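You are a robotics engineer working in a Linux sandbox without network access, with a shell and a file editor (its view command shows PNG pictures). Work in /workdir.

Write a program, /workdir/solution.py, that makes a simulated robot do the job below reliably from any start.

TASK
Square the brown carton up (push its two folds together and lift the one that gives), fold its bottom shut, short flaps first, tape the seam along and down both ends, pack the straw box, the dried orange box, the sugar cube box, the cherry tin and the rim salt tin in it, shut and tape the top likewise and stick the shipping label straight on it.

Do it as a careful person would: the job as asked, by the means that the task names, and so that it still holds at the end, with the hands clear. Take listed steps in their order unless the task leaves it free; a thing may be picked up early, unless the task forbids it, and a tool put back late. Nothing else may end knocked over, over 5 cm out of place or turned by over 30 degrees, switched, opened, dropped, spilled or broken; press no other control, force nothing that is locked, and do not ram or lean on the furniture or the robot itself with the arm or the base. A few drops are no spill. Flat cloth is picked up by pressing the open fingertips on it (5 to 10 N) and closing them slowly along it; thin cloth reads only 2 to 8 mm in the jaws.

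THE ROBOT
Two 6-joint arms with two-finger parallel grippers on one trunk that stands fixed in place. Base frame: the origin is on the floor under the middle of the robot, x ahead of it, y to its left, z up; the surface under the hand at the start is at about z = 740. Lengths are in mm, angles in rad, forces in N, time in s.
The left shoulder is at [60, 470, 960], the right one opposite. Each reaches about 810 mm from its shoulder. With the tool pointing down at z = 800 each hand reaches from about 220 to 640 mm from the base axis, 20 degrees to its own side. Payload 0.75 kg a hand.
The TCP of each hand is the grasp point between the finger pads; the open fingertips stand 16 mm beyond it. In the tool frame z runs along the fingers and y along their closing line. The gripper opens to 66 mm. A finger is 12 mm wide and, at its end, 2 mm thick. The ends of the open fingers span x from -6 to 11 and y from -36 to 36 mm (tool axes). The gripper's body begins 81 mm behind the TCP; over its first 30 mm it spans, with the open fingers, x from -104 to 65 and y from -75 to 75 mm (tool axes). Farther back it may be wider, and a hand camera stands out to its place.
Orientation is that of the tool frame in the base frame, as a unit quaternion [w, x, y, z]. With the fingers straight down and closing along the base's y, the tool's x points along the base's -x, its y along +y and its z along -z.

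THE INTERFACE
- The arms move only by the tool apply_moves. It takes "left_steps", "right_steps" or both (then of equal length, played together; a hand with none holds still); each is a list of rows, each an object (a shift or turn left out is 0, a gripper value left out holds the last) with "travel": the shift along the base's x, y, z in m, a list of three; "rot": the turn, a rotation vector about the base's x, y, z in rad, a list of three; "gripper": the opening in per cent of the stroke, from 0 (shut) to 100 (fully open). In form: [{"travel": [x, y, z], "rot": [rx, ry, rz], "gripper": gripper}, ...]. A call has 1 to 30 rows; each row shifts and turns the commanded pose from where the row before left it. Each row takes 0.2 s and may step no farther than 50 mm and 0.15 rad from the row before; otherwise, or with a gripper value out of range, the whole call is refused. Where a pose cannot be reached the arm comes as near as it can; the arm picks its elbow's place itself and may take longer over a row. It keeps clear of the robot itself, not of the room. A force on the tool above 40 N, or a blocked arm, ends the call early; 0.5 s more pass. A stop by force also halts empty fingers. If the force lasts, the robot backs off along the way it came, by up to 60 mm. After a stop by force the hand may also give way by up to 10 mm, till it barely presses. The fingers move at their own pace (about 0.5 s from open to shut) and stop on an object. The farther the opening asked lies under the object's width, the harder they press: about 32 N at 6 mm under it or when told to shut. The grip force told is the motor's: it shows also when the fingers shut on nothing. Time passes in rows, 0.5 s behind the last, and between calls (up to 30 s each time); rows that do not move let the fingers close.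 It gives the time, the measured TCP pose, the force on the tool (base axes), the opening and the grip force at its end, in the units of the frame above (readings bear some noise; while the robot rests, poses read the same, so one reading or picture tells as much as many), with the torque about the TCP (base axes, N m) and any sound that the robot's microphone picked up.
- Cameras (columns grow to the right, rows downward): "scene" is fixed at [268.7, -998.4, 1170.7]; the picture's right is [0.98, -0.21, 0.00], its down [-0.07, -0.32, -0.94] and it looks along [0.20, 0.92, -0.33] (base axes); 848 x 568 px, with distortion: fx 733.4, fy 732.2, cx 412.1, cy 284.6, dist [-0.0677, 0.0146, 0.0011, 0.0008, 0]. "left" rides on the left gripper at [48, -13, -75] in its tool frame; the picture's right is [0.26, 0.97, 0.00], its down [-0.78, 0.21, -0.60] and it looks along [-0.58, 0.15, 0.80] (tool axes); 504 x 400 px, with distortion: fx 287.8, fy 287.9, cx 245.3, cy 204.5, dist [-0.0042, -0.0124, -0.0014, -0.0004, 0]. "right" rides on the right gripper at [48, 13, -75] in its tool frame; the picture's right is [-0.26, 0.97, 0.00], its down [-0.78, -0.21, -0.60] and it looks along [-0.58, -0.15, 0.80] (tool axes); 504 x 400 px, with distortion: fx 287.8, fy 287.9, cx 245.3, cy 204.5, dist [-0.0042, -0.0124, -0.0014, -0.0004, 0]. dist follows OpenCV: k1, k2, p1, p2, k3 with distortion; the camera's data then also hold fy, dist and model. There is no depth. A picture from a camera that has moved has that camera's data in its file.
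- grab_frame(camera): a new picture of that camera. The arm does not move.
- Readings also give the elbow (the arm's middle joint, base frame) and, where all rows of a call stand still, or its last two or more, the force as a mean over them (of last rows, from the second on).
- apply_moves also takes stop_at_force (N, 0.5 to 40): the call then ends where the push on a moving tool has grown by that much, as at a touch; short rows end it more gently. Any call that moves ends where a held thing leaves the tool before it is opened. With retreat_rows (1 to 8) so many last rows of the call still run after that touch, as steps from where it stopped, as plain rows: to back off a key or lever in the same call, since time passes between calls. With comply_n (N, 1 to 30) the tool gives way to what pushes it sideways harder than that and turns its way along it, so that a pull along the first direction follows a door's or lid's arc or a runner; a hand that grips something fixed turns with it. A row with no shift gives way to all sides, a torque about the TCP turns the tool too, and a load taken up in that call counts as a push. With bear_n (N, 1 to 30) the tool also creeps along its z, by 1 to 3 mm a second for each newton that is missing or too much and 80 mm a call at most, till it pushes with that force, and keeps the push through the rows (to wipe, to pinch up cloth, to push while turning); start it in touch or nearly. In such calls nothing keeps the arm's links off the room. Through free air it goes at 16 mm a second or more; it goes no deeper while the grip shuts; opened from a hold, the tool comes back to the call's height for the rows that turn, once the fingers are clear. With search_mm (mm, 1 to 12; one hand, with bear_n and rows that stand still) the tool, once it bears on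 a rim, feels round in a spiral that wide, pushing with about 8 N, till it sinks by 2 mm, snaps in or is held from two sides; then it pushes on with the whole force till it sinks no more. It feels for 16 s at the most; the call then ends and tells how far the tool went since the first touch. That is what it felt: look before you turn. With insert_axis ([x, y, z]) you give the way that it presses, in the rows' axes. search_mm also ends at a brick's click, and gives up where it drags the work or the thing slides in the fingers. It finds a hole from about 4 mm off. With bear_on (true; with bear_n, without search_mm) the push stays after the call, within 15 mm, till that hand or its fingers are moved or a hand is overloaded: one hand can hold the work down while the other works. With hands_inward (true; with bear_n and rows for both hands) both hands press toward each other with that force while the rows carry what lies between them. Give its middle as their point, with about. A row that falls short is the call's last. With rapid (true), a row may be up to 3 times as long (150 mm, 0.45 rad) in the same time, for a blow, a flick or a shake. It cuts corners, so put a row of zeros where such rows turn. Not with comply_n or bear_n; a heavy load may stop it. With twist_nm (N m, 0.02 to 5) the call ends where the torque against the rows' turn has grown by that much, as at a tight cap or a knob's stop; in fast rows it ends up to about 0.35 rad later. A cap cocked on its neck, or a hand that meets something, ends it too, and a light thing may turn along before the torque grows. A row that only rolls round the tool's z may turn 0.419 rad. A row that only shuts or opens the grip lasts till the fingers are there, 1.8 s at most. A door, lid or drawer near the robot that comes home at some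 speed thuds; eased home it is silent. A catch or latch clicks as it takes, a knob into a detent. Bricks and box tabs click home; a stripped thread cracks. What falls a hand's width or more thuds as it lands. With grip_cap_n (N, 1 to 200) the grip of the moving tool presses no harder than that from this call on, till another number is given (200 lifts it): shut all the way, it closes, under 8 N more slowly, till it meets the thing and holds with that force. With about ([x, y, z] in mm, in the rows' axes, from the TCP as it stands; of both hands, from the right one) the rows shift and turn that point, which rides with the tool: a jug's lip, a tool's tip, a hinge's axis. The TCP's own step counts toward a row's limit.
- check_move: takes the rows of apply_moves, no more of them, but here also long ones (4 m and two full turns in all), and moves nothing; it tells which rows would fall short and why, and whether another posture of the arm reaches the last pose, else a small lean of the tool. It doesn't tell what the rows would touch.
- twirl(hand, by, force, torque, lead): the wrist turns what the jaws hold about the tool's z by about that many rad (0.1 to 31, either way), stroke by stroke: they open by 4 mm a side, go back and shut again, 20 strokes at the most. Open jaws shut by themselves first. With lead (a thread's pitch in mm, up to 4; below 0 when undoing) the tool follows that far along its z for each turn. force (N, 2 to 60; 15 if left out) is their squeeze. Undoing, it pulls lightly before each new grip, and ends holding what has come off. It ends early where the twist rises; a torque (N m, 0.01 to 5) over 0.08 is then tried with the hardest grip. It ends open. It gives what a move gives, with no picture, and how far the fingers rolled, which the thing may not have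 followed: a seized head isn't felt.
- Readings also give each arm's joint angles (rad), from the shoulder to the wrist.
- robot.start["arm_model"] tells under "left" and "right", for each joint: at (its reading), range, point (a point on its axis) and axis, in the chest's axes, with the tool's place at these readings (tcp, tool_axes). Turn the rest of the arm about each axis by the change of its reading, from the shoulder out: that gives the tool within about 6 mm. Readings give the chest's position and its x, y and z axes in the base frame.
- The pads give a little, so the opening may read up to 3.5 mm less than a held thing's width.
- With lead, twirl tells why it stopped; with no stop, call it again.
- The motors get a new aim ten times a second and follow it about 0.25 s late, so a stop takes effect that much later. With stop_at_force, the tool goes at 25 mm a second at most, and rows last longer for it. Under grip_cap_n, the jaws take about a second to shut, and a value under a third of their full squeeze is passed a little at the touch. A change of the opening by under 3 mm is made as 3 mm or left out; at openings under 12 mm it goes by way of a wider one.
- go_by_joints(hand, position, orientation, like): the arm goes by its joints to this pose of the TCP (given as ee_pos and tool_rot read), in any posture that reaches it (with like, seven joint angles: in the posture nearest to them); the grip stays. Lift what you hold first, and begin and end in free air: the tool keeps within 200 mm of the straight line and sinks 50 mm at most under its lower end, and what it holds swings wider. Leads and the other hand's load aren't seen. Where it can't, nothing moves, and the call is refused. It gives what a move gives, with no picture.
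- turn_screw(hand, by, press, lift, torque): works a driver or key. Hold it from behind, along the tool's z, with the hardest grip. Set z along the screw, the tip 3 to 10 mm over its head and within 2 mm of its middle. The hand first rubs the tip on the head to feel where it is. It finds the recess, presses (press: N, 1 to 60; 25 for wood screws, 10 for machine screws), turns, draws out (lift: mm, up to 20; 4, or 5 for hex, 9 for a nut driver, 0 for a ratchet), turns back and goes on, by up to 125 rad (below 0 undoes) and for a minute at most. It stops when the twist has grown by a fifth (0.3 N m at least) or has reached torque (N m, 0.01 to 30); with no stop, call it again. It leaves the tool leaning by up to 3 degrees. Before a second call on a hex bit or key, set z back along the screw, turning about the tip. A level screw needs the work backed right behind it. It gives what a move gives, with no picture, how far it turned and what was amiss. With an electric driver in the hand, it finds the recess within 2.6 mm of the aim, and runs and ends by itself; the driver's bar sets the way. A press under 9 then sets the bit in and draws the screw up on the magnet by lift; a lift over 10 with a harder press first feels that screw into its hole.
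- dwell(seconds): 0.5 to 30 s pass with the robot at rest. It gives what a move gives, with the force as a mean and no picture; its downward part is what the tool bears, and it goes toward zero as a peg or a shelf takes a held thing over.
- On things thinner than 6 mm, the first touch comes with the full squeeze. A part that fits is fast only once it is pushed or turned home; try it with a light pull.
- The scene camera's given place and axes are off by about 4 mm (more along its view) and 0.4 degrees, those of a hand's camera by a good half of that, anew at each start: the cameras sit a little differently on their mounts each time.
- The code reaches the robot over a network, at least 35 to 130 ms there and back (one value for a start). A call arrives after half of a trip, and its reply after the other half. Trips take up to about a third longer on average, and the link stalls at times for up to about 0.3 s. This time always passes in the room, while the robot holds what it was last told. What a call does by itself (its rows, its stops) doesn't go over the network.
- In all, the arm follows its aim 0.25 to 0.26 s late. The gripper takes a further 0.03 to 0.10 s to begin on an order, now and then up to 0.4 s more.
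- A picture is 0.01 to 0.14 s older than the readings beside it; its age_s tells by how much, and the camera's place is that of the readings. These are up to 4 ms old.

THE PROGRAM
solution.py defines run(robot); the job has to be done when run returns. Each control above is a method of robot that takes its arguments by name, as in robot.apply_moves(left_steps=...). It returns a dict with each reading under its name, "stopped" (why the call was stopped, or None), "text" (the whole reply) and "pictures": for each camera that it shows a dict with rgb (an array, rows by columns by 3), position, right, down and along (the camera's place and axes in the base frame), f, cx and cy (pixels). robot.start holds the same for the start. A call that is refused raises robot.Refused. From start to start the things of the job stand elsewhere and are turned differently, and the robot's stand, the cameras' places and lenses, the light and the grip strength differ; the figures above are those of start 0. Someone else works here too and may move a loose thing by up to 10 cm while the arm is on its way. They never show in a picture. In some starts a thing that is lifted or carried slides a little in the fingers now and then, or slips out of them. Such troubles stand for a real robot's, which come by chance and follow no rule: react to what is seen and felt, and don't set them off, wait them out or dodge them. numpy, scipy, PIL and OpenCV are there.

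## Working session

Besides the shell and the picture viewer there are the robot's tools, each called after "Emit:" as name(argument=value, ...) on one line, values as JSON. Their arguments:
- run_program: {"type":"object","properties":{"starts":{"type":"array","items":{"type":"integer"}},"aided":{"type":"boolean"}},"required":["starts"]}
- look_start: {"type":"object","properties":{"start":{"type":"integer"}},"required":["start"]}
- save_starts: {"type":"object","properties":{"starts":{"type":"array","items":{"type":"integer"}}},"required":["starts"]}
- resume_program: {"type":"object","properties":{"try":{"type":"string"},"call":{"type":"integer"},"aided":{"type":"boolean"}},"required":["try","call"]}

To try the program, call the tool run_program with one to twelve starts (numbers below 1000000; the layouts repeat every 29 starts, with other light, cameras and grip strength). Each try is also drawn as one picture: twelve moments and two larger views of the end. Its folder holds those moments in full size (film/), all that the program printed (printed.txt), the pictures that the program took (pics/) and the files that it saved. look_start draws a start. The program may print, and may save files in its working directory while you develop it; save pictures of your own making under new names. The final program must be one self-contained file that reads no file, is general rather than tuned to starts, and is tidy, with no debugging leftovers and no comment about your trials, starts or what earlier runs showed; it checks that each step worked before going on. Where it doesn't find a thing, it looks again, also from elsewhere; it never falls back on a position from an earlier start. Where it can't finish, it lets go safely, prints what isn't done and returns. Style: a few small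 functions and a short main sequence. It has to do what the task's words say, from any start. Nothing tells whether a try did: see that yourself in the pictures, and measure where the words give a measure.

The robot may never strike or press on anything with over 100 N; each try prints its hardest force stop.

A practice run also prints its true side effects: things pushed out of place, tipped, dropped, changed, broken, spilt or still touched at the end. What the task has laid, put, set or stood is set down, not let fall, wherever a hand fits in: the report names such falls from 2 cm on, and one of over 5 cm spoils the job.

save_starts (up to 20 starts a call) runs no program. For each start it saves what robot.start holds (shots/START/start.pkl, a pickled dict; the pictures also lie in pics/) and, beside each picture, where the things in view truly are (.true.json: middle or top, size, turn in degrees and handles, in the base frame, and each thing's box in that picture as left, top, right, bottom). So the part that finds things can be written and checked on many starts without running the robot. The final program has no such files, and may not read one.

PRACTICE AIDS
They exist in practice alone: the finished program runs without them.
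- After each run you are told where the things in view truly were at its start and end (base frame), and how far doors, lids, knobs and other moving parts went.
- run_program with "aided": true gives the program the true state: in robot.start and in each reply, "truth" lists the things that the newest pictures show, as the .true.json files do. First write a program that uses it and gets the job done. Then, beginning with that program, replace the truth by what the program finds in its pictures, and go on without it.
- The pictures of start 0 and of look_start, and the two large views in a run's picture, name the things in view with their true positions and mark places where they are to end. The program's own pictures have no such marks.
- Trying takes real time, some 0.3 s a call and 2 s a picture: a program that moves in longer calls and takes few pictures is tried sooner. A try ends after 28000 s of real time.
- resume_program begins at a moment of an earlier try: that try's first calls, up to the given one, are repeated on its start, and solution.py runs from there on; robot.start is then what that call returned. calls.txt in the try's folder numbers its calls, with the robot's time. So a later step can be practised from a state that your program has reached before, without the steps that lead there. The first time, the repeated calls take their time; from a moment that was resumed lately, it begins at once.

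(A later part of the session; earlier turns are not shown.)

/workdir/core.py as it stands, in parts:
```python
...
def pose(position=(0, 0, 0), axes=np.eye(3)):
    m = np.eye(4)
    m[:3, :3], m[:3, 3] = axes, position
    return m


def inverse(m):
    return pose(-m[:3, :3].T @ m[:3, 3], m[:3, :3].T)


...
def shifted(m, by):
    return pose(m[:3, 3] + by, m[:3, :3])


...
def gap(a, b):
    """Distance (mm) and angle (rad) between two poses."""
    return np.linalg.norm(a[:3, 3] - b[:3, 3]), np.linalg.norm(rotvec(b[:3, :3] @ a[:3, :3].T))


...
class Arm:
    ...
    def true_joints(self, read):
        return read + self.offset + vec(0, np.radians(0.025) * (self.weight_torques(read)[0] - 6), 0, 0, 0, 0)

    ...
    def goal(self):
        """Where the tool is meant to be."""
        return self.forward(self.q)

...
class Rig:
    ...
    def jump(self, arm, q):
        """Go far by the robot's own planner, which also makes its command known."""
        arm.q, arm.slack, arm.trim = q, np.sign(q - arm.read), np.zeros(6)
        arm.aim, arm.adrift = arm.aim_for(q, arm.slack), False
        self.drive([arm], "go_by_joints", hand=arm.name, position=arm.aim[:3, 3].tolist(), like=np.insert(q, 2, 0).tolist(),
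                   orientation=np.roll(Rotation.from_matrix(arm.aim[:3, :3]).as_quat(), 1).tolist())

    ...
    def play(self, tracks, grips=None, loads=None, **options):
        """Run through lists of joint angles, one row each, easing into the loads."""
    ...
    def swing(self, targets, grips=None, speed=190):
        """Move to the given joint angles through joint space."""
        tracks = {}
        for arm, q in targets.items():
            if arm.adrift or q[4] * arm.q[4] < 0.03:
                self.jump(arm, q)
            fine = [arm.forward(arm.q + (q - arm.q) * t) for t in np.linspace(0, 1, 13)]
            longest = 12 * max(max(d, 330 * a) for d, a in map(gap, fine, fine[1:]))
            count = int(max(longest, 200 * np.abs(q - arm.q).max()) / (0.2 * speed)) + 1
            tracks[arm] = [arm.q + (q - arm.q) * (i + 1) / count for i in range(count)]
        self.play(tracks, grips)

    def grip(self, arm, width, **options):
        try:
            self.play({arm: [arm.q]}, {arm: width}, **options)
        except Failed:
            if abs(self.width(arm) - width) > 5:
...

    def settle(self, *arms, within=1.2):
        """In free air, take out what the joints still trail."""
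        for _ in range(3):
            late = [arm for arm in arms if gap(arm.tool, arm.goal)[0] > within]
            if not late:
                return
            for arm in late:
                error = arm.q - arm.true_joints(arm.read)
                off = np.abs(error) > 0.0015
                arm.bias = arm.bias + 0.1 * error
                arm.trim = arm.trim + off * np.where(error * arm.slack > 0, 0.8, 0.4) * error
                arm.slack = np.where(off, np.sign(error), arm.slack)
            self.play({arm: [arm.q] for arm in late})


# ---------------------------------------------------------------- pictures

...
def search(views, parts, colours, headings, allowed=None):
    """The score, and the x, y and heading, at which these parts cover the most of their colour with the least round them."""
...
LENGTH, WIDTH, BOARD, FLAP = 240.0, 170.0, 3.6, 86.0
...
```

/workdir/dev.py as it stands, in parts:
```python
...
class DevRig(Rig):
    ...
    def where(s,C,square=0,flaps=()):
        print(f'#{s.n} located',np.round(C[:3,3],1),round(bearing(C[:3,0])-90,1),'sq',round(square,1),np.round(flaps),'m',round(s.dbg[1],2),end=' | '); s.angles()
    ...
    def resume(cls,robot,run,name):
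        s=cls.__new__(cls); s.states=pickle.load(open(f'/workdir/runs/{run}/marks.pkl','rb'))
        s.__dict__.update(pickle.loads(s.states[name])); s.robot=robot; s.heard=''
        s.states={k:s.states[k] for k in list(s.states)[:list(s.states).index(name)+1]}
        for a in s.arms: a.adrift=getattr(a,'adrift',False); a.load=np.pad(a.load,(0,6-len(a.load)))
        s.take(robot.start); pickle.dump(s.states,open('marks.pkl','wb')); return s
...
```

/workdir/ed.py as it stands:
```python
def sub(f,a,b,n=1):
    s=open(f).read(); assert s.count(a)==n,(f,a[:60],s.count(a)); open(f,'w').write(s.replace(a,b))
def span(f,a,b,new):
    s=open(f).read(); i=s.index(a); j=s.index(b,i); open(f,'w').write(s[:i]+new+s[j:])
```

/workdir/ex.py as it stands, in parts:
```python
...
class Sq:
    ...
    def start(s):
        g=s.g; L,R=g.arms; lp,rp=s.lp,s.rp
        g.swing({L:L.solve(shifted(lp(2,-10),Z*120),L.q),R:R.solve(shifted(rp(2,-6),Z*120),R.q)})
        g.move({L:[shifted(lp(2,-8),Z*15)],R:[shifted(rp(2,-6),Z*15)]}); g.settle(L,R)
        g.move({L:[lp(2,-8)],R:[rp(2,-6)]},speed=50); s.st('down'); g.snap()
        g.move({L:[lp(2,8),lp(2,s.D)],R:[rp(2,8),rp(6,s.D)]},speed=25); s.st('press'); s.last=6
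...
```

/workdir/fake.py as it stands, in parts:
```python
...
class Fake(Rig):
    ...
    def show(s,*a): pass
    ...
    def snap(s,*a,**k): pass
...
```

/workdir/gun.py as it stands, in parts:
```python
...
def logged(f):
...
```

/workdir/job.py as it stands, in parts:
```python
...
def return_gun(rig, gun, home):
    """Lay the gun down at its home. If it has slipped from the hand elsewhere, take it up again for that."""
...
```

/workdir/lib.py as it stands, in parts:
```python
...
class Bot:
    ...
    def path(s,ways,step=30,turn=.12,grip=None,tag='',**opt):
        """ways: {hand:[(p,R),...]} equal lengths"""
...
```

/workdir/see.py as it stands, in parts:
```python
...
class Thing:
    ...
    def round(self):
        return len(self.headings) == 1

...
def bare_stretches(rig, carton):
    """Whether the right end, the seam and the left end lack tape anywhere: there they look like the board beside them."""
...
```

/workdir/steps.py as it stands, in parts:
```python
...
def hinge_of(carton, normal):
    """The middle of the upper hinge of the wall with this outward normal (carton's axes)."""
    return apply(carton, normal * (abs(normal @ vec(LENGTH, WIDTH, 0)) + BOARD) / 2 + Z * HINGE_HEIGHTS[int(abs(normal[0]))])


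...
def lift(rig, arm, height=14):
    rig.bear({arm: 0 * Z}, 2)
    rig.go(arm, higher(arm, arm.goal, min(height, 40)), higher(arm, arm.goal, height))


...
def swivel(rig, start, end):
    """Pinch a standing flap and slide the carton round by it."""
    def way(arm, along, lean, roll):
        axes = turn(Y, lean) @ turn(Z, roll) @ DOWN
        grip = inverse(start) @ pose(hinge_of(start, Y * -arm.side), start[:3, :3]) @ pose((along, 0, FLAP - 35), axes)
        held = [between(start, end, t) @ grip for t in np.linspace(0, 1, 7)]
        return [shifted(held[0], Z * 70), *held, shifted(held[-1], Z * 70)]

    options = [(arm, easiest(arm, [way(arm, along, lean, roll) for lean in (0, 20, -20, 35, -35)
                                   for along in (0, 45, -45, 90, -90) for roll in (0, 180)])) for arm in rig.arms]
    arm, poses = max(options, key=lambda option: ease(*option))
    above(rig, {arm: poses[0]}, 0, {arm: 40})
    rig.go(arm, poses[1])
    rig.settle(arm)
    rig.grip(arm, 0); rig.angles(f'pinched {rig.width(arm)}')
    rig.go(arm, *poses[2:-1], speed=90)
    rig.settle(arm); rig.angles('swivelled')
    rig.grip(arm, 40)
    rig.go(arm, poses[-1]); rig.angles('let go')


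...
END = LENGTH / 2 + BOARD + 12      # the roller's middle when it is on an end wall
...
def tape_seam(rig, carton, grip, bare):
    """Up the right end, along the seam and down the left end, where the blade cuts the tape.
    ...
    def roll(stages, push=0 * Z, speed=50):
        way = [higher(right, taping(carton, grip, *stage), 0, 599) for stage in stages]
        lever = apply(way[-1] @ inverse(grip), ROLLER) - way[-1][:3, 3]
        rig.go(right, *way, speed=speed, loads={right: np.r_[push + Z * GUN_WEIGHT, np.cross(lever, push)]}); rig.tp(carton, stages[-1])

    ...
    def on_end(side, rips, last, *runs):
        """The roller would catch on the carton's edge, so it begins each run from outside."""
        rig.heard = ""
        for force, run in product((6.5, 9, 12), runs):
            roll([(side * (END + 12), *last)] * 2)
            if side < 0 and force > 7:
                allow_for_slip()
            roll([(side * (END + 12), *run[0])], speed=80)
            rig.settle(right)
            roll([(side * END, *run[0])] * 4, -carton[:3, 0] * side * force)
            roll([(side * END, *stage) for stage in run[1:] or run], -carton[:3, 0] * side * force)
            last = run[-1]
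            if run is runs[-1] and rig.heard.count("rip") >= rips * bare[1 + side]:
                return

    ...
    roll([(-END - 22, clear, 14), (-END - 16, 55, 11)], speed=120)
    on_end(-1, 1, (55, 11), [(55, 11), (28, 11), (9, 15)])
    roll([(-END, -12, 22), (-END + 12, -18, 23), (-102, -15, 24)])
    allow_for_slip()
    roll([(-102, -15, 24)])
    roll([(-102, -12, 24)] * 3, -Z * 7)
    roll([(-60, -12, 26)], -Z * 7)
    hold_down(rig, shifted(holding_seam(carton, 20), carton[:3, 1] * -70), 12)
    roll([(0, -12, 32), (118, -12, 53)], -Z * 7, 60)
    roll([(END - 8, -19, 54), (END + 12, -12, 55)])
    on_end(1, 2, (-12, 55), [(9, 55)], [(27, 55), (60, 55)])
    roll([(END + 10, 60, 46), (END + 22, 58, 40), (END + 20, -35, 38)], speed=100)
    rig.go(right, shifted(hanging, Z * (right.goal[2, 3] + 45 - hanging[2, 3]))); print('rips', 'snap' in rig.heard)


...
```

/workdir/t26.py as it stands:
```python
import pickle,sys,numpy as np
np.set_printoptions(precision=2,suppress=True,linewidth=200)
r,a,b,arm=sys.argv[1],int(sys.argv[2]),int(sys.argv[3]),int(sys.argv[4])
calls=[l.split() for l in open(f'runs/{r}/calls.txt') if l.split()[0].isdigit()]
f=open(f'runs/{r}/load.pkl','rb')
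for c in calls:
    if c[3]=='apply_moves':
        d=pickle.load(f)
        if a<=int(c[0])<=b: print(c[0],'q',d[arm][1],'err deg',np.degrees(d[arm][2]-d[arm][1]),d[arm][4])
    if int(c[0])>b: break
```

```bash
cd /workdir && cat > t56.py <<'E'
import re,glob,sys
rows=[]
for f in sorted(sum((glob.glob(f'runs/{r}_*/log.txt') for r in sys.argv[1:]),[])):
    F=None;cur=None
    for l in open(f):
        m=re.search(r'hanging gun.*beta ([\d.]+) w [\d.]+ F ([\d.]+)',l)
        if m: cur={'f':f[5:-8],'F':float(m[2]),'b':float(m[1])}; rows.append(cur)
        m=re.match(r'#\d+ to \[(.*?)\] beta \d+ roller (-?\d+) (-?\d+) across (-?\d+) psi (-?\d+) F .*? e \[(.*?)\]',l)
        if m and cur is not None:
            k=tuple(map(int,m[1].split()[:2])); cur.setdefault(k,(int(m[2]),int(m[3]),int(m[5]),[round(float(x)) for x in m[6].split()]))
for r in sorted(rows,key=lambda r:r['F']):
    g=lambda k:r.get(k,(0,0,0,[0,0,0]))
    print(f"{r['f']:13} F {r['F']:.0f} b {r['b']:.0f} | w1 top {g((-136,9))[1]:3} | first {g((-102,-12))[0]} | end {g((118,-12))[0]} psi {g((118,-12))[2]} | free {g((148,9))[:3]} press {g((136,9))[1]:3} psi {g((136,9))[2]} e {g((136,9))[3]} | last {g((136,60))[1]}")
E
python3 t56.py 108 107 106 105
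```

```text
108_start133  F 20 b 50 | w1 top  18 | first -103 | end 106 psi 55 | free (145, 15, 54) press  22 psi 51 e [-9, -2, -2] | last 69
108_start133  F 20 b 49 | w1 top  17 | first -114 | end 101 psi 58 | free (140, 9, 56) press  27 psi 51 e [-3, -1, -3] | last 75
108_start133  F 20 b 50 | w1 top  13 | first -107 | end 106 psi 55 | free (145, 10, 53) press  26 psi 50 e [-8, -3, -4] | last 70
108_start133  F 20 b 50 | w1 top  10 | first -104 | end 105 psi 56 | free (146, 17, 54) press  22 psi 51 e [-8, -2, -2] | last 70
107_start102  F 20 b 44 | w1 top  15 | first -100 | end 117 psi 54 | free (152, 9, 53) press  11 psi 53 e [-6, -1, 0] | last 63
108_start133  F 20 b 50 | w1 top  12 | first -107 | end 101 psi 56 | free (140, 12, 54) press  32 psi 49 e [-6, -1, -5] | last 74
108_start107  F 21 b 48 | w1 top   9 | first -86 | end 123 psi 53 | free (162, 6, 52) press  12 psi 53 e [-6, -2, 0] | last 62
108_start107  F 21 b 48 | w1 top  12 | first -90 | end 124 psi 53 | free (161, 8, 53) press  14 psi 53 e [-6, -1, -3] | last 62
108_start107  F 21 b 47 | w1 top  16 | first -88 | end 125 psi 53 | free (165, 15, 52) press   9 psi 53 e [-8, -2, 2] | last 60
108_start128  F 25 b 49 | w1 top  15 | first -102 | end 115 psi 52 | free (148, 4, 53) press  11 psi 53 e [-4, 1, -1] | last 60
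108_start111  F 26 b 46 | w1 top  13 | first -99 | end 114 psi 53 | free (148, 8, 53) press  11 psi 53 e [-2, -1, 0] | last 61
108_start111  F 26 b 45 | w1 top  14 | first -104 | end 111 psi 54 | free (146, 8, 53) press  12 psi 52 e [-5, -1, 2] | last 67
108_start128  F 26 b 40 | w1 top  15 | first -102 | end 111 psi 52 | free (148, 8, 53) press  11 psi 52 e [-5, -1, 2] | last 63
108_start110  F 32 b 40 | w1 top  11 | first -104 | end 119 psi 52 | free (148, 10, 53) press  12 psi 53 e [-2, 0, 0] | last 60
108_start129  F 32 b 43 | w1 top   9 | first -97 | end 115 psi 52 | free (150, 8, 52) press  12 psi 53 e [-5, -1, 0] | last 62
108_start122  F 32 b 47 | w1 top  16 | first -99 | end 113 psi 54 | free (153, 11, 53) press  17 psi 53 e [-4, -1, -5] | last 66
108_start110  F 32 b 42 | w1 top  13 | first -102 | end 118 psi 52 | free (145, 4, 54) press  10 psi 54 e [-3, -1, -1] | last 58
108_start122  F 32 b 44 | w1 top  18 | first -98 | end 118 psi 53 | free (151, 7, 53) press  19 psi 53 e [-3, 1, -6] | last 64
108_start113  F 32 b 40 | w1 top  11 | first -100 | end 114 psi 53 | free (148, 6, 53) press   8 psi 53 e [-4, -1, 2] | last 59
108_start113  F 32 b 40 | w1 top  12 | first -102 | end 111 psi 53 | free (150, 7, 53) press  14 psi 53 e [-2, 1, -3] | last 61
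108_start122  F 32 b 43 | w1 top  14 | first -99 | end 124 psi 51 | free (151, 11, 53) press  16 psi 54 e [-4, -2, -5] | last 61
108_start125  F 32 b 50 | w1 top  13 | first -103 | end 113 psi 52 | free (149, 13, 52) press   8 psi 53 e [-6, -2, 3] | last 62
108_start109  F 32 b 41 | w1 top  11 | first -107 | end 110 psi 52 | free (142, 5, 53) press   8 psi 53 e [-3, -1, 3] | last 61
108_start115  F 32 b 43 | w1 top  14 | first -101 | end 114 psi 54 | free (149, 10, 53) press  12 psi 54 e [-2, 1, 0] | last 65
108_start106  F 32 b 43 | w1 top  12 | first -105 | end 111 psi 53 | free (149, 9, 54) press  12 psi 54 e [-2, 1, -1] | last 61
108_start109  F 33 b 48 | w1 top  14 | first -104 | end 109 psi 53 | free (146, 9, 53) press  14 psi 52 e [-2, 0, -1] | last 62
108_start125  F 33 b 42 | w1 top  14 | first -101 | end 112 psi 53 | free (147, 7, 53) press  12 psi 54 e [-3, 0, -2] | last 0
108_start129  F 33 b 43 | w1 top  12 | first -99 | end 115 psi 53 | free (151, 8, 53) press  12 psi 53 e [-4, -1, -2] | last 60
108_start115  F 33 b 43 | w1 top  15 | first -102 | end 117 psi 52 | free (150, 15, 53) press  11 psi 54 e [-4, -3, -2] | last 59
108_start106  F 33 b 44 | w1 top  11 | first -101 | end 114 psi 53 | free (149, 8, 53) press  10 psi 53 e [-3, -1, 1] | last 62
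```

```bash
cd /workdir && awk '/mark gun at/{p=1} /to \[-60/{if(p)exit} p' runs/108_start107/log.txt | cut -c1-105 | sed 's/ #[0-9]*  .*//'; echo; awk '/mark gun2 at/{p=1} /to \[-60/{if(p)exit} p' runs/108_start107/log.txt | cut -c1-105 | sed 's/ #[0-9]*  .*//'; echo; awk '/mark gun2 at/{p=1} /to \[-60/{if(p)exit} p' runs/108_start122/log.txt | cut -c1-105 | sed 's/ #[0-9]*  .*//'; sed -n '/^def bare_stretches/,/^def /p' see.py; grep -n "located" runs/108_start107/log.txt | sed -n 6,10p | cut -c1-200
```

```text
== mark gun at call 288
#291 to [-152   55   11] beta 48 roller -147 50 across -9 psi 11 F 6 -9 e [-2. -1.  4.]
#292 to [-148   55   11] beta 48 roller -141 51 across -8 psi 10 F -5 -0 e [-1. -2.  3.]
#293 to [-148   55   11] beta 48 roller -142 51 across -9 psi 10 F -3 1 e [-1. -2.  3.]
  #297 >> ['heard: rip']
#297 to [-136   55   11] beta 48 roller -133 54 across -6 psi 13 F -10 -0 e [ 4. -1.  0.]
#298 to [-136    9   15] beta 49 roller -133 9 across -10 psi 17 F -6 -9 e [ 5. -2. -1.]
#299 to [-102  -15   24] beta 49 roller -97 -14 across -11 psi 24 F -3 1 e [ 0. -2.  0.]
again (array([-55.12, -16.12,  -2.58,  -1.71,  49.1 ]), np.float64(0.4807692307692308))
#301 to [-102  -15   24] beta 49 roller -90 -19 across 1 psi 22 F 1 -11 e [ 1. -1.  4.]
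  #302 >> ['heard: snap, rip']
#302 to [-102  -12   24] beta 49 roller -86 -10 across 1 psi 22 F 0 6 e [ 3. -2. -2.]
  #303 >> ['heard: rip']

== mark gun2 at call 406
#409 to [-152   55   11] beta 47 roller -145 51 across -1 psi 11 F 6 -9 e [2. 2. 4.]
#410 to [-148   55   11] beta 47 roller -140 53 across -2 psi 10 F -5 -1 e [1. 1. 1.]
#411 to [-148   55   11] beta 47 roller -138 53 across -1 psi 10 F -4 -2 e [1. 2. 0.]
#415 to [-136   55   11] beta 47 roller -133 59 across -3 psi 13 F -9 -1 e [ 3. -2. -5.]
#416 to [-136    9   15] beta 49 roller -132 16 across -8 psi 17 F -5 -10 e [ 5. -3. -7.]
#417 to [-148    9   15] beta 50 roller -140 11 across -14 psi 15 F 4 -10 e [ 2. -1. -1.]
again (array([-54.93, -16.77,  -4.  ,  -1.38,  48.63]), np.float64(0.5471698113207547))
#419 to [-148   55   11] beta 50 roller -138 50 across -1 psi 10 F 1 1 e [0. 1. 2.]
#423 to [-136   55   11] beta 50 roller -133 59 across -3 psi 14 F -9 -4 e [ 7. -2. -4.]
  #424 >> ['heard: rip']
#424 to [-136    9   15] beta 50 roller -131 14 across -3 psi 17 F -7 -10 e [ 6. -3. -8.]
#425 to [-102  -15   24] beta 50 roller -93 -11 across -1 psi 23 F -2 2 e [ 0. -2. -2.]
again (array([-57.52, -16.34,  -3.72,  -1.87,  48.77]), np.float64(0.5047619047619047))
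#427 to [-102  -15   24] beta 50 roller -87 -13 across -1 psi 22 F 0 -10 e [ 1. -1. -2.]
  #428 >> ['heard: rip']
#428 to [-102  -12   24] beta 50 roller -88 -11 across -0 psi 22 F -1 10 e [ 2.  0. -2.]
  #429 >> ['heard: rip']

== mark gun2 at call 539
#542 to [-152   55   11] beta 45 roller -157 56 across -10 psi 11 F 0 1 e [-3. -1.  4.]
#543 to [-148   55   11] beta 45 roller -151 62 across -10 psi 11 F -6 -4 e [-2. -1. -1.]
#544 to [-148   55   11] beta 45 roller -149 62 across -8 psi 10 F -5 -3 e [-1. -1. -2.]
  #546 >> ['heard: rip']
#546 to [-136   55   11] beta 45 roller -138 60 across -9 psi 12 F -10 -6 e [ 3. -1.  1.]
#547 to [-136    9   15] beta 46 roller -138 18 across -11 psi 15 F -11 -5 e [ 2. -2. -3.]
#548 to [-102  -15   24] beta 46 roller -106 -13 across -13 psi 24 F -3 -2 e [ 0. -1.  3.]
again (array([-53.14, -16.63,  -6.47,  -0.65,  45.8 ]), np.float64(0.5178571428571429))
#550 to [-102  -15   24] beta 46 roller -100 -18 across 1 psi 23 F 1 -7 e [ 1. -1.  6.]
  #551 >> ['heard: snap, rip']
#551 to [-102  -12   24] beta 46 roller -98 -10 across 3 psi 23 F 0 6 e [ 2. -1.  0.]
  #552 >> ['heard: rip']
def bare_stretches(rig, carton):
    """Whether the right end, the seam and the left end lack tape anywhere: there they look like the board beside them."""
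    def bare(views, line):
        points = apply(carton, np.array(line)[:, None] + np.outer((-14, -9, 9, 14, -40, -34, 34, 40), Y))
        shades = np.array([[view.sample(image, points) for image in (view.warm, np.log(view.bright))] for view in views]); print('  tape', *np.round((shades[..., :4].mean(3) - shades[..., 4:].mean(3)).max(0), 2))
        return np.linalg.norm(shades[..., :4].mean(3) - shades[..., 4:].mean(3), axis=1).max(0).min() < 0.08

    def end(arm):
        line = [(arm.side * (LENGTH / 2 + BOARD), 0, ON_BOTTOM - down) for down in (12, 21, 30)]
        offsets = [turn(Z, -aslant) @ carton[:3, 0] * arm.side * 230 + Z * 200 for aslant in (50, 57, 64, 71)]
        rig.swing({arm: aim_camera(arm, apply(carton, line[1]), offsets, (0, 90))})
        view = rig.look(arm)
        park(rig, arm)
        return bare([view], line)

    seam = bare(look_down(rig, rig.arms, carton), [(along, 0, ON_BOTTOM) for along in range(-110, 111, 10)])
    return end(rig.right), seam, end(rig.left)


def shows_inside(rig, carton, item):
69:#216 located [424.  -29.9 877. ] 5.7 sq 92.1 [ 0 78  0 78] m 0.71 | #216  =
73:#229 located [427.2 -71.5 877. ] 59.1 sq 92.2 [ 0 78  0 78] m 0.76 | #229  =
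87:#271 located [418.6 -69.7 877. ] 55.5 sq 92.2 [90 90 90 90] m 0.76 | #271  front [360.0, -137.0, 876.0] -33.0 90 in [408.0, -64.0, 921.0] -33.0 kB=90 fB=90 lB=90 lw=87.7 rB=90 rw=87.7
137:#352 located [419.3 -69.  877. ] 55.3 sq 91.4 [90 90 90 90] m 0.73 | #352  front [361.0, -136.0, 876.0] -33.0 90 in [408.0, -63.0, 921.0] -33.0 kB=90 fB=90 fT=2 lB=90 lw=87.7 rB=90 rw=87.7
142:#371 located [418.9 -69.3 877. ] 55.5 sq 91.7 [90 90 90 90] m 0.69 | #371  =
```

```bash
cd /workdir && cat > t57.py <<'E'
import re,glob,sys
for f in sorted(sum((glob.glob(f'runs/{r}_*/log.txt') for r in sys.argv[1:]),[])):
    out=None;heard='';k=0
    for l in open(f):
        if l.startswith('== mark gun'): out=f[9:-8][5:]+' '; k=0; on=True
        if out is None: continue
        m=re.search(r"heard: ([a-z, ]+)",l)
        if m: heard+=''.join(w[0].upper() for w in m[1].split(', '))
        m=re.match(r'#\d+ to \[(.*?)\] beta (\d+) roller (-?\d+) (-?\d+) across (-?\d+) psi (-?\d+) F (-?\d+) .*? e \[(.*?)\]',l)
        if m:
            key=tuple(map(int,m[1].split()[:2]))
            if on and key[0]==-136: out+=f"({m[3]} d{m[4]} x{m[5]} p{m[6]} F{m[7]} e{round(float(m[8].split()[0]))} {heard}) "
            if on and key==(-102,-12): out+=f"top {m[3]} {heard}"; on=False
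            heard=''
        if l.startswith('  tape'):
            k+=1; v=[float(x) for x in re.findall(r'\[(.*?)\]',l)[0].split()]
            if k==1: out+=f" => seam0 {v[0]:.1f}"
            if k==2: print(out, 'wall', v); out=None
E
python3 t57.py 108
```

```text
106 (-143 d56 x-3 p12 F-11 e2 ) (-142 d11 x-4 p16 F-6 e4 R) top -101  => seam0 0.9 wall [0.13, 0.13, 0.14]
106 (-142 d57 x-8 p12 F-10 e3 R) (-142 d12 x-11 p16 F-10 e4 SR) top -105 R => seam0 0.9 wall [0.19, 0.15, 0.1]
107 (-133 d54 x-6 p13 F-10 e4 R) (-133 d9 x-10 p17 F-6 e5 ) top -86 SR => seam0 -0.0 wall [-0.0, -0.01, -0.01]
107 (-133 d59 x-3 p13 F-9 e3 ) (-132 d16 x-8 p17 F-5 e5 ) (-133 d59 x-3 p14 F-9 e7 ) (-131 d14 x-3 p17 F-7 e6 R) top -88 R => seam0 0.8 wall [0.23, 0.19, 0.21]
107 (-131 d57 x-10 p12 F-8 e5 ) (-130 d12 x-17 p16 F-9 e5 ) (-132 d58 x-3 p14 F-7 e8 R) (-133 d14 x-4 p18 F-11 e9 SR) top -90 R => seam0 0.9 wall [0.19, 0.15, 0.15]
109 (-144 d56 x-2 p12 F-11 e5 ) (-144 d11 x-4 p16 F-5 e5 R) top -107 R => seam0 0.8 wall [0.18, 0.17, 0.16]
109 (-144 d58 x-5 p12 F-10 e4 ) (-145 d14 x-5 p16 F-12 e4 RSR) top -104 R => seam0 0.8 wall [0.14, 0.12, 0.12]
110 (-142 d57 x2 p12 F-10 e5 ) (-143 d13 x1 p16 F-6 e4 R) top -102 R => seam0 0.8 wall [0.17, 0.12, 0.13]
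110 (-144 d54 x0 p12 F-13 e3 RSR) (-144 d11 x-2 p17 F-13 e3 SR) top -104 R => seam0 0.9 wall [0.23, 0.15, 0.16]
111 (-141 d59 x-6 p12 F-9 e3 ) (-140 d14 x-9 p16 F-5 e3 R) top -104 R => seam0 0.9 wall [0.15, 0.1, 0.12]
111 (-141 d58 x-7 p12 F-11 e5 R) (-139 d13 x-14 p16 F-12 e6 SR) top -99 R => seam0 0.9 wall [0.14, 0.12, 0.13]
113 (-141 d57 x-9 p12 F-11 e4 ) (-140 d11 x-9 p16 F-5 e3 R) top -100 R => seam0 0.8 wall [0.25, 0.21, 0.21]
113 (-141 d57 x-8 p12 F-11 e3 R) (-141 d12 x-10 p16 F-11 e4 SR) top -102 R => seam0 0.8 wall [0.13, 0.15, 0.12]
115 (-142 d61 x-15 p11 F-9 e2 ) (-142 d15 x-17 p16 F-6 e3 R) top -102 R => seam0 0.9 wall [0.27, 0.27, 0.22]
115 (-142 d58 x-7 p12 F-12 e2 R) (-140 d14 x-10 p16 F-12 e3 SR) top -101 R => seam0 0.9 wall [0.19, 0.17, 0.18]
122 (-141 d58 x-3 p12 F-9 e2 ) (-140 d14 x-6 p16 F-5 e1 R) top -99 R => seam0 0.9 wall [0.14, 0.11, 0.11]
122 (-138 d60 x-9 p12 F-10 e3 R) (-138 d18 x-11 p15 F-11 e2 ) top -98 SR => seam0 0.0 wall [0.0, -0.0, -0.0]
122 (-140 d62 x-6 p12 F-8 e3 R) (-139 d16 x-4 p16 F-9 e5 SR) top -99 R => seam0 0.9 wall [0.26, 0.21, 0.2]
125 (-143 d58 x2 p12 F-6 e3 ) (-142 d13 x-4 p15 F-5 e3 R) top -103 R => seam0 0.8 wall [0.18, 0.15, 0.15]
125 (-144 d58 x-2 p12 F-10 e3 R) (-144 d14 x-8 p16 F-5 e4 SR) top -101 R => seam0 0.9 wall [0.14, 0.1, 0.07]
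128 (-139 d61 x-8 p11 F-12 e3 ) (-140 d15 x-8 p15 F-5 e4 R) top -102 R => seam0 0.8 wall [0.21, 0.18, 0.18]
128 (-139 d60 x-3 p11 F-12 e4 R) (-137 d15 x-3 p15 F-11 e3 SR) top -102 R => seam0 0.8 wall [0.19, 0.17, 0.16]
129 (-142 d54 x4 p12 F-12 e2 ) (-142 d9 x1 p17 F-7 e3 R) top -97 R => seam0 0.9 wall [0.26, 0.21, 0.2]
129 (-139 d59 x1 p11 F-12 e2 R) (-142 d12 x-2 p17 F-12 e4 SR) top -99 R => seam0 0.9 wall [0.19, 0.16, 0.16]
133 (-142 d64 x-6 p13 F-10 e6 ) (-143 d18 x-6 p18 F-5 e6 ) (-140 d63 x-6 p14 F-10 e8 ) (-140 d15 x-5 p18 F-6 e10 R) top -103 R => seam0 0.9 wall [0.17, 0.15, 0.13]
133 (-142 d55 x-7 p13 F-13 e5 ) (-141 d10 x-6 p18 F-10 e7 ) top -104 R => seam0 0.9 wall [0.14, 0.12, 0.12]
133 (-142 d62 x-5 p13 F-11 e7 ) (-142 d17 x-7 p17 F-11 e7 ) (-141 d61 x-4 p15 F-12 e12 ) (-143 d14 x-6 p20 F-11 e13 ) (-142 d63 x-4 p16 F-11 e12 ) (-141 d18 x-4 p20 F-11 e15 R) top -114 R => seam0 0.9 wall [0.13, 0.11, 0.1]
133 (-140 d56 x-7 p13 F-9 e7 ) (-143 d13 x-9 p17 F-11 e6 ) top -107 R => seam0 0.9 wall [0.14, 0.12, 0.1]
133 (-143 d55 x-5 p14 F-11 e7 ) (-142 d12 x-7 p17 F-9 e7 ) top -107 R => seam0 0.9 wall [0.14, 0.1, 0.08]
```

```bash
cd /workdir && python3 t26.py 108_start125 630 646 1; echo;  python3 t26.py 108_start125 630 646 0 | cut -c1-130; echo; python3 t26.py 108_start133 320 324 1;  python3 t26.py 108_start133 428 431 1; echo; python3 t26.py 108_start133 321 324 0
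```

```text
630 q [ 1.59  0.85  0.81 -1.14  1.27  0.46] err deg [-0.03 -0.07  0.56  0.17 -0.12  0.71] [  0.8 -19.   -1.6]
631 q [ 1.65  1.01  0.53 -1.14  1.38  0.35] err deg [ 0.2  -0.77  0.49  0.39 -0.02  0.68] [  2.5 -19.1  -5.4]
632 q [ 1.65  1.01  0.53 -1.14  1.38  0.35] err deg [ 0.2  -0.77  0.49  0.28 -0.02  0.68] [  1.1 -14.2  -4.6]
633 q [ 1.65  1.01  0.59 -1.15  1.35  0.41] err deg [ 0.2  -0.8   0.72  0.08 -0.15  1.61] [ 0.3  5.  -0.1]
634 q [ 1.65  1.01  0.59 -1.15  1.35  0.41] err deg [-0.02  0.12  0.09 -0.04  0.03  0.4 ] [  1.9 -23.3  -5.3]
635 q [ 1.65  1.01  0.59 -1.15  1.35  0.41] err deg [-0.02  0.01  0.09 -0.15  0.03 -0.11] [-1.9 10.8 -7.4]
636 q [ 1.63  0.96  0.7  -1.16  1.31  0.46] err deg [-0.18 -0.14  0.72 -0.31 -0.09 -0.15] [-5.8 27.2 -4.1]
637 q [ 1.63  0.96  0.7  -1.16  1.31  0.46] err deg [-0.18 -0.26  0.72 -0.31 -0.09 -0.15] [-6.3 24.8 -4.3]
638 q [ 1.65  1.01  0.59 -1.15  1.35  0.41] err deg [ 0.2  -0.39  0.43 -0.15  0.03  0.  ] [  3.4 -23.9  -5. ]
639 q [ 1.65  1.02  0.64 -1.16  1.33  0.46] err deg [ 0.2  -0.34  0.02  0.43 -0.05  0.33] [-0.5  5.1 -1.8]
640 q [ 1.65  1.02  0.64 -1.16  1.33  0.46] err deg [-0.14  0.17  0.42 -0.2  -0.16 -0.19] [  2.9 -23.   -5. ]
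641 q [ 1.65  1.02  0.64 -1.16  1.33  0.46] err deg [-0.02 -0.23  0.3  -0.2  -0.05  0.84] [-0.9 17.5 -6.2]
642 q [ 1.65  1.02  0.64 -1.16  1.33  0.46] err deg [ 0.2  -0.4   0.82 -0.2  -0.05  0.5 ] [ 0.5 -5.5 -2.6]
643 q [ 1.63  0.97  0.74 -1.17  1.29  0.5 ] err deg [-0.07  1.78  0.93  0.73 -0.22  0.84] [ 0.1 -3.4 -4.2]
644 q [ 1.63  0.54  0.63 -1.08  1.55 -0.02] err deg [  0.31  25.34  12.01  -3.79 -14.23  30.6 ] [  0.8 -15.9  -3.5]
645 q [ 1.63  0.53  0.63 -1.07  1.61 -0.08] err deg [  0.14  24.83  15.93  -3.33 -17.01  33.41] [ -1.1 -15.2  -3.5]
646 q [ 1.63  0.52  0.63 -1.07  1.65 -0.13] err deg [-0.09 -0.13  0.28 -0.07 -0.84  0.86] [  1.6 -16.9 -14.6]

630 q [0.5  0.71 1.67 1.56 0.98 0.85] err deg [-0.08 -0.22 -0.16  0.96 -0.04 -0.57] [-0.3  1.1 22.2]
631 q [0.5  0.71 1.67 1.56 0.98 0.85] err deg [-0.08 -0.22 -0.16  0.96  0.07 -0.57] [-1.1  0.3 22.1]
632 q [0.5  0.71 1.67 1.56 0.98 0.85] err deg [-0.08 -0.22 -0.16  0.96  0.07 -0.57] [-0.5  0.  22.9]
633 q [0.5  0.71 1.67 1.56 0.98 0.85] err deg [-0.08 -0.22 -0.16  0.96  0.07 -0.57] [-0.2 -0.2 22. ]
634 q [0.5  0.71 1.67 1.56 0.98 0.85] err deg [-0.08 -0.22 -0.16  0.96  0.07 -0.57] [ 0.   0.1 21.6]
635 q [0.5  0.71 1.67 1.56 0.98 0.85] err deg [-0.08 -0.22 -0.16  0.96  0.07 -0.57] [-0.7  0.4 22.1]
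636 q [0.5  0.71 1.67 1.56 0.98 0.85] err deg [-0.08 -0.22 -0.16  1.07  0.07 -0.57] [-0.2  0.6 21.8]
637 q [0.5  0.71 1.67 1.56 0.98 0.85] err deg [-0.08 -0.22 -0.16  1.07  0.07 -0.57] [ 0.4  2.  22.3]
638 q [0.5  0.71 1.67 1.56 0.98 0.85] err deg [-0.08 -0.22 -0.16  1.07  0.07 -0.57] [-0.2  0.9 22.2]
639 q [0.5  0.71 1.67 1.56 0.98 0.85] err deg [-0.08 -0.22 -0.16  1.07  0.07 -0.57] [ 0.6  1.  22.7]
640 q [0.5  0.71 1.67 1.56 0.98 0.85] err deg [-0.08 -0.22 -0.16  1.07  0.07 -0.57] [ 0.2  0.3 21.4]
641 q [0.5  0.71 1.67 1.56 0.98 0.85] err deg [-0.08 -0.22 -0.16  1.07  0.07 -0.57] [-0.2  0.8 22.2]
642 q [0.5  0.71 1.67 1.56 0.98 0.85] err deg [-0.08 -0.22 -0.16  1.07  0.07 -0.57] [ 0.1  0.6 21.6]
643 q [0.5  0.71 1.67 1.56 0.98 0.85] err deg [-0.08 -0.22 -0.16  1.24  0.07 -0.57] [-2.7  0.7  2.3]
644 q [0.5  0.71 1.67 1.58 0.99 0.84] err deg [0. 0. 0. 0. 0. 0.] [-2.4  0.9  1.5]
645 q [0.5  0.71 1.67 1.58 0.99 0.84] err deg [ 0.    0.   -0.11  0.    0.    0.  ] [-1.5  1.2  0.3]
646 q [0.5  0.71 1.67 1.58 0.99 0.84] err deg [0. 0. 0. 0. 0. 0.] [-0.4 -0.2  0.9]

320 q [ 1.77  0.76  0.82 -1.11  1.37  0.35] err deg [-1.27 -0.39  1.15 -0.61  0.01 -1.01] [-5.8 15.8 -5.4]
321 q [ 1.77  0.77  0.91 -1.13  1.32  0.44] err deg [-1.15 -0.77  0.81 -1.11  0.47 -1.45] [-6.3  3.5  2. ]
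322 q [ 1.68  0.7   0.49 -0.81  1.46  0.13] err deg [-0.06 -1.18  1.45 -0.43 -0.64  0.8 ] [  1.9 -19.8 -13.6]
323 q [-0.29 -0.28  1.68  0.83  1.47 -1.25] err deg [111.13  51.82 -49.96 -92.88  -6.72  85.79] [ 1.4 -9.3 -8.2]
324 q [ 1.65  0.44  0.63 -0.77  1.6   0.  ] err deg [ 0.14  1.28 -3.15 -0.42  0.9  -0.98] [ 0.8  1.7 -8.5]
428 q [ 1.76  0.73  0.99 -1.13  1.3   0.47] err deg [-0.94 -0.3   0.15 -0.53  0.36 -1.5 ] [-5.4  3.4  1.2]
429 q [ 1.66  0.65  0.6  -0.8   1.42  0.15] err deg [-0.08 -1.24  1.89  0.1  -1.04  0.59] [  1.6 -19.4 -12.4]
430 q [-0.29 -0.29  1.7   0.83  1.46 -1.26] err deg [110.33  49.08 -46.41 -92.57  -8.47  87.43] [  1.5 -13.1  -9.1]
431 q [ 1.64  0.44  0.63 -0.75  1.59 -0.  ] err deg [ 0.02  0.65 -1.   -0.31 -0.13 -0.22] [ 1.  -2.1 -9.8]

321 q [0.58 0.27 2.11 1.78 0.8  0.82] err deg [-0.31 -0.47  0.61  1.4   1.13 -0.53] [ 0.3 -0.1 20.5]
322 q [0.58 0.27 2.11 1.78 0.8  0.82] err deg [-0.31 -0.47  0.61  1.4   1.13 -0.53] [ 0.6  0.4 21.6]
323 q [0.58 0.27 2.11 1.78 0.8  0.82] err deg [-0.37 -0.47  0.61  1.4   1.25 -0.53] [-1.5 -0.4  0.1]
324 q [0.57 0.26 2.12 1.81 0.82 0.81] err deg [ 0.   -0.    0.    0.    0.11  0.  ] [-1.2  0.4  1. ]
```

```bash
cd /workdir && cat > e1.py <<'E'
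from ed import *
span('core.py','    def settle(self','''            self.play({arm: [arm.q] for arm in late})
''','''    def settle(self, *arms, within=1.2):
        """In free air, take out what the joints still trail. An arm that hardly follows has met something, and is left so."""
        late = dict.fromkeys(arms, np.inf)
        for _ in range(3):
            behind = {arm: gap(arm.tool, arm.goal)[0] for arm in late}
            late = {arm: by for arm, by in behind.items() if within < by < max(4.5, 0.75 * late[arm])}
            if not late:
                return
            for arm in late:
                error = arm.q - arm.true_joints(arm.read)
                off = np.abs(error) > 0.0015
                arm.bias = arm.bias + 0.1 * np.clip(error, -0.02, 0.02)
                arm.trim = arm.trim + off * np.where(error * arm.slack > 0, 0.8, 0.4) * error
                arm.slack = np.where(off, np.sign(error), arm.slack)
            self.play({arm: [arm.q] for arm in late})
''')
sub('core.py','''        self.play(tracks, grips)

    def grip(''','''        self.play(tracks, grips)
        for arm, q in targets.items():
            if np.any(np.greater(gap(arm.tool, arm.goal), (20, 0.08))):      # its command has been reset unnoticed
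                self.jump(arm, q)

    def grip(''')
sub('steps.py','''        grip = inverse(start) @ pose(hinge_of(start, Y * -arm.side), start[:3, :3]) @ pose((along, 0, FLAP - 35), axes)
''','''        depth = np.interp(abs(lean), (20, 33), (35, 17))      # a leaning hand's cameras come near the flap's edge
        grip = inverse(start) @ pose(hinge_of(start, Y * -arm.side), start[:3, :3]) @ pose((along, 0, FLAP - depth), axes)
''')
sub('steps.py','(0, 20, -20, 35, -35)\n                                   for along','(0, 20, -20, 33, -33)\n                                   for along')
E
cat ed.py; python3 e1.py; sed -n '/def settle/,/^$/p' core.py; sed -n '/^def higher/,/^def /p;/^def ease/,/^def /p;/^def easiest/,/^def /p;/^def stretch/,/^def /p' see.py core.py; cat whole.py
```

```text
def sub(f,a,b,n=1):
    s=open(f).read(); assert s.count(a)==n,(f,a[:60],s.count(a)); open(f,'w').write(s.replace(a,b))
def span(f,a,b,new):
    s=open(f).read(); i=s.index(a); j=s.index(b,i); open(f,'w').write(s[:i]+new+s[j:])
    def settle(self, *arms, within=1.2):
        """In free air, take out what the joints still trail. An arm that hardly follows has met something, and is left so."""
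        late = dict.fromkeys(arms, np.inf)
        for _ in range(3):
            behind = {arm: gap(arm.tool, arm.goal)[0] for arm in late}
            late = {arm: by for arm, by in behind.items() if within < by < max(4.5, 0.75 * late[arm])}
            if not late:
                return
            for arm in late:
                error = arm.q - arm.true_joints(arm.read)
                off = np.abs(error) > 0.0015
                arm.bias = arm.bias + 0.1 * np.clip(error, -0.02, 0.02)
                arm.trim = arm.trim + off * np.where(error * arm.slack > 0, 0.8, 0.4) * error
                arm.slack = np.where(off, np.sign(error), arm.slack)
            self.play({arm: [arm.q] for arm in late})
            self.play({arm: [arm.q] for arm in late})

def stretch(arm, tool):
    return np.linalg.norm(apply(tool, -Z * HAND) - arm.shoulder)


def ease(arm, poses):
def ease(arm, poses):
    """How far (rad, or dm of reach) the arm stays from its limits on the way through these poses."""
    margin, last = 1, None
    for tool in poses:
        found = [q for q in arm.solutions(tool, 0) if q[4] > 0]
        if not found or last is not None and np.abs(found[0] - last).max() > 2:
            return -1
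        last = found[0]
        margin = min(margin, (605 - stretch(arm, tool)) / 100, last[4] - 0.1,
                     *(last - arm.offset - LOW), *(HIGH - last + arm.offset))
    return margin


def easiest(arm, ways, enough=0.3):
def easiest(arm, ways, enough=0.3):
    """The first of these lists of poses that the arm follows with ease, or else the easiest."""
    return max(ways, key=lambda poses: min(enough, ease(arm, poses)))


def higher(arm, tool, height, reach=592):
def higher(arm, tool, height, reach=592):
    """So much higher, and nearer to the shoulder where the arm would not reach."""
    out = apply(tool, -Z * HAND) + Z * height - arm.shoulder
    excess = np.linalg.norm(out[:2]) - np.sqrt(max(reach ** 2 - out[2] ** 2, 0))
    return shifted(tool, Z * height - unit(out * (1, 1, 0)) * max(excess, 0))


def lattice(low, high, spacing=25):
import sys; sys.path.insert(0,'/workdir')
from gun import *
import job
job.Rig=DevRig
run=logged(job.run)
```

```bash
cd /workdir && python3 - <<'E'
from ed import *
l='            self.play({arm: [arm.q] for arm in late})\n'
sub('core.py',l+l,l)
sub('steps.py','''        rig.heard = ""
        for force, run in product((6.5, 9, 12), runs):
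''','''        for force, run in product((6.5, 9, 12), runs):
''')
sub('steps.py','''            roll([(side * END, *run[0])] * 4, -carton[:3, 0] * side * force)
''','''            roll([(side * END, *run[0])] * 4, -carton[:3, 0] * side * force)
            if side < 0:
                rig.heard = ""      # the first press may only have met the other seam's tape
''')
sub('steps.py','''    on_end(1, 2, (-12, 55), [(9, 55)], [(27, 55), (60, 55)])
    roll([(END + 10''','''    rig.heard = ""
    on_end(1, 2, (-12, 55), [(0, 55)], [(13, 55)], [(30, 55), (60, 55)])
    if hasattr(rig, 'exp'): return rig.exp(roll, hanging)
    roll([(END + 10''')
sub('steps.py','(118, -12, 53)], -Z * 7, 60)\n    roll([(END - 8, -19, 54)','(123, -12, 53)], -Z * 7, 60)\n    roll([(END - 6, -19, 54)')
E
cat > solution.py <<'E'
import sys; sys.path.insert(0,'/workdir')
from gun import *
import job
def go(robot):
    rig=DevRig.resume(robot,'108_start133','gun'); b=rig.mem['bench']; C=b.carton
    def exp(roll,hanging):
        for lean in (50,45,40,35,30,25,20):
            roll([(END,62,lean)],-C[:3,0]*3)
            if 'snap' in rig.reply['text']: break
        rig.snap('scene'); rig.snap('right')
        roll([(END+15,60,lean)])
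        for d in (30,0,-35): roll([(END+20,d,lean)])
        rig.go(rig.right, shifted(hanging, Z * (rig.right.goal[2, 3] + 45 - hanging[2, 3]))); rig.show()
    rig.exp=exp
    tape_seam(rig,C,rig.mem['grip'],(True,)*3)
    job.return_gun(rig,b.gun,b.gun_home); lift(rig,rig.left,100)
    print(bare_stretches(rig,C))
run=logged(go)
E
```

```text
(no output)
```

Emit:
resume_program(try="108_start133", call=258, aided=true)

```text
start 133: the program ran to its end; ended at 633 s after 99 calls; force stops 0; side effects: none; picture: runs/109_start133/film.png
truly, at the start (base frame, mm): brown carton middle [448.0, 111.0, 742.0], turned -108.0 degrees; straw box middle [476.0, 555.0, 753.0], turned -27.0 degrees; brown carton inside top [405.0, 125.0, 828.0], turned -108.0 degrees; dried orange box middle [336.0, 322.0, 757.0], turned -80.0 degrees; sugar cube box middle [629.0, 339.0, 755.0], turned 85.0 degrees; cherry tin middle [355.0, 502.0, 760.0], turned -154.0 degrees; rim salt tin middle [518.0, 297.0, 754.0], turned -115.0 degrees; shipping label middle [478.0, -448.0, 815.0], turned -82.0 degrees; brown carton back bottom flap middle [307.0, -22.0, 752.0], turned to 0.0 degrees (shut 90.0, open 0.0); brown carton back wall middle [396.0, -51.0, 752.0], turned to 178.0 degrees (shut 90.0, open 0.0); brown carton right bottom flap middle [300.0, -57.0, 745.0], turned to -0.0 degrees (shut 90.0, open 0.0); brown carton front bottom flap middle [359.0, 140.0, 742.0], turned to 0.0 degrees (shut 90.0, open 0.0); brown carton back top flap middle [486.0, -79.0, 752.0], turned to 0.0 degrees (shut 90.0, open 0.0); brown carton left bottom flap middle [373.0, 172.0, 749.0], turned to 0.0 degrees (shut 90.0, open 0.0); brown carton left wall middle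 [459.0, 145.0, 749.0], turned to 2.0 degrees (shut 90.0, open 0.0); brown carton front top flap middle [537.0, 83.0, 742.0], turned to 0.0 degrees (shut 90.0, open 0.0)
truly, at the end (base frame, mm): brown carton middle [337.0, -50.0, 876.0], turned -23.0 degrees; straw box middle [476.0, 555.0, 753.0], turned -27.0 degrees; brown carton inside top [371.0, 30.0, 921.0], turned -23.0 degrees; dried orange box middle [336.0, 322.0, 757.0], turned -80.0 degrees; sugar cube box middle [446.0, 326.0, 755.0], turned 97.0 degrees; cherry tin middle [355.0, 502.0, 760.0], turned -154.0 degrees; rim salt tin middle [527.0, 361.0, 754.0], turned -115.0 degrees; shipping label middle [478.0, -448.0, 815.0], turned -82.0 degrees; grooved post middle [293.0, -665.0, 797.0], turned 0.0 degrees; label feeder middle [504.0, -445.0, 777.0], turned -82.0 degrees; pink star pane middle [380.0, -710.0, 799.0], turned -90.0 degrees; brown carton back wall middle [409.0, 108.0, 876.0], turned to 92.1 degrees (shut 90.0, open 0.0); brown carton left bottom flap middle [300.0, 58.0, 923.0], turned to 90.0 degrees (shut 90.0, open 0.0); brown carton back bottom flap middle [393.0, 68.0, 927.0], turned to 90.3 degrees (shut 90.0, open 0.0); mirror pane middle [425.0, -710.0, 799.0], turned -90.0 degrees; brown carton left wall middle [261.0, 76.0, 876.0], turned to 87.9 degrees (shut 90.0, open 0.0)
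truly, parts that move: brown carton back bottom flap turns from 90 (shut) to 0 (open) degrees: 0 at the start, -0.3 to 90.3 on the way, 90.3 at the end; brown carton back wall turns from 90 (shut) to 0 (open) degrees: 178 at the start, 45 to 178 on the way, 92.1 at the end; brown carton right bottom flap turns from 90 (shut) to 0 (open) degrees: -0 at the start, -0 to 129.1 on the way, 90 at the end; brown carton front bottom flap turns from 90 (shut) to 0 (open) degrees: 0 at the start, -0.3 to 90.3 on the way, 90 at the end; brown carton back top flap turns from 90 (shut) to 0 (open) degrees: 0 at the start, -2.1 to 4.8 on the way, 1 at the end; brown carton left bottom flap turns from 90 (shut) to 0 (open) degrees: 0 at the start, 0 to 124.4 on the way, 90 at the end; brown carton left wall turns from 90 (shut) to 0 (open) degrees: 2 at the start, 2 to 135 on the way, 87.9 at the end; brown carton front top flap turns from 90 (shut) to 0 (open) degrees: 0 at the start, -0.5 to 3.8 on the way, 2 at the end
 []
```

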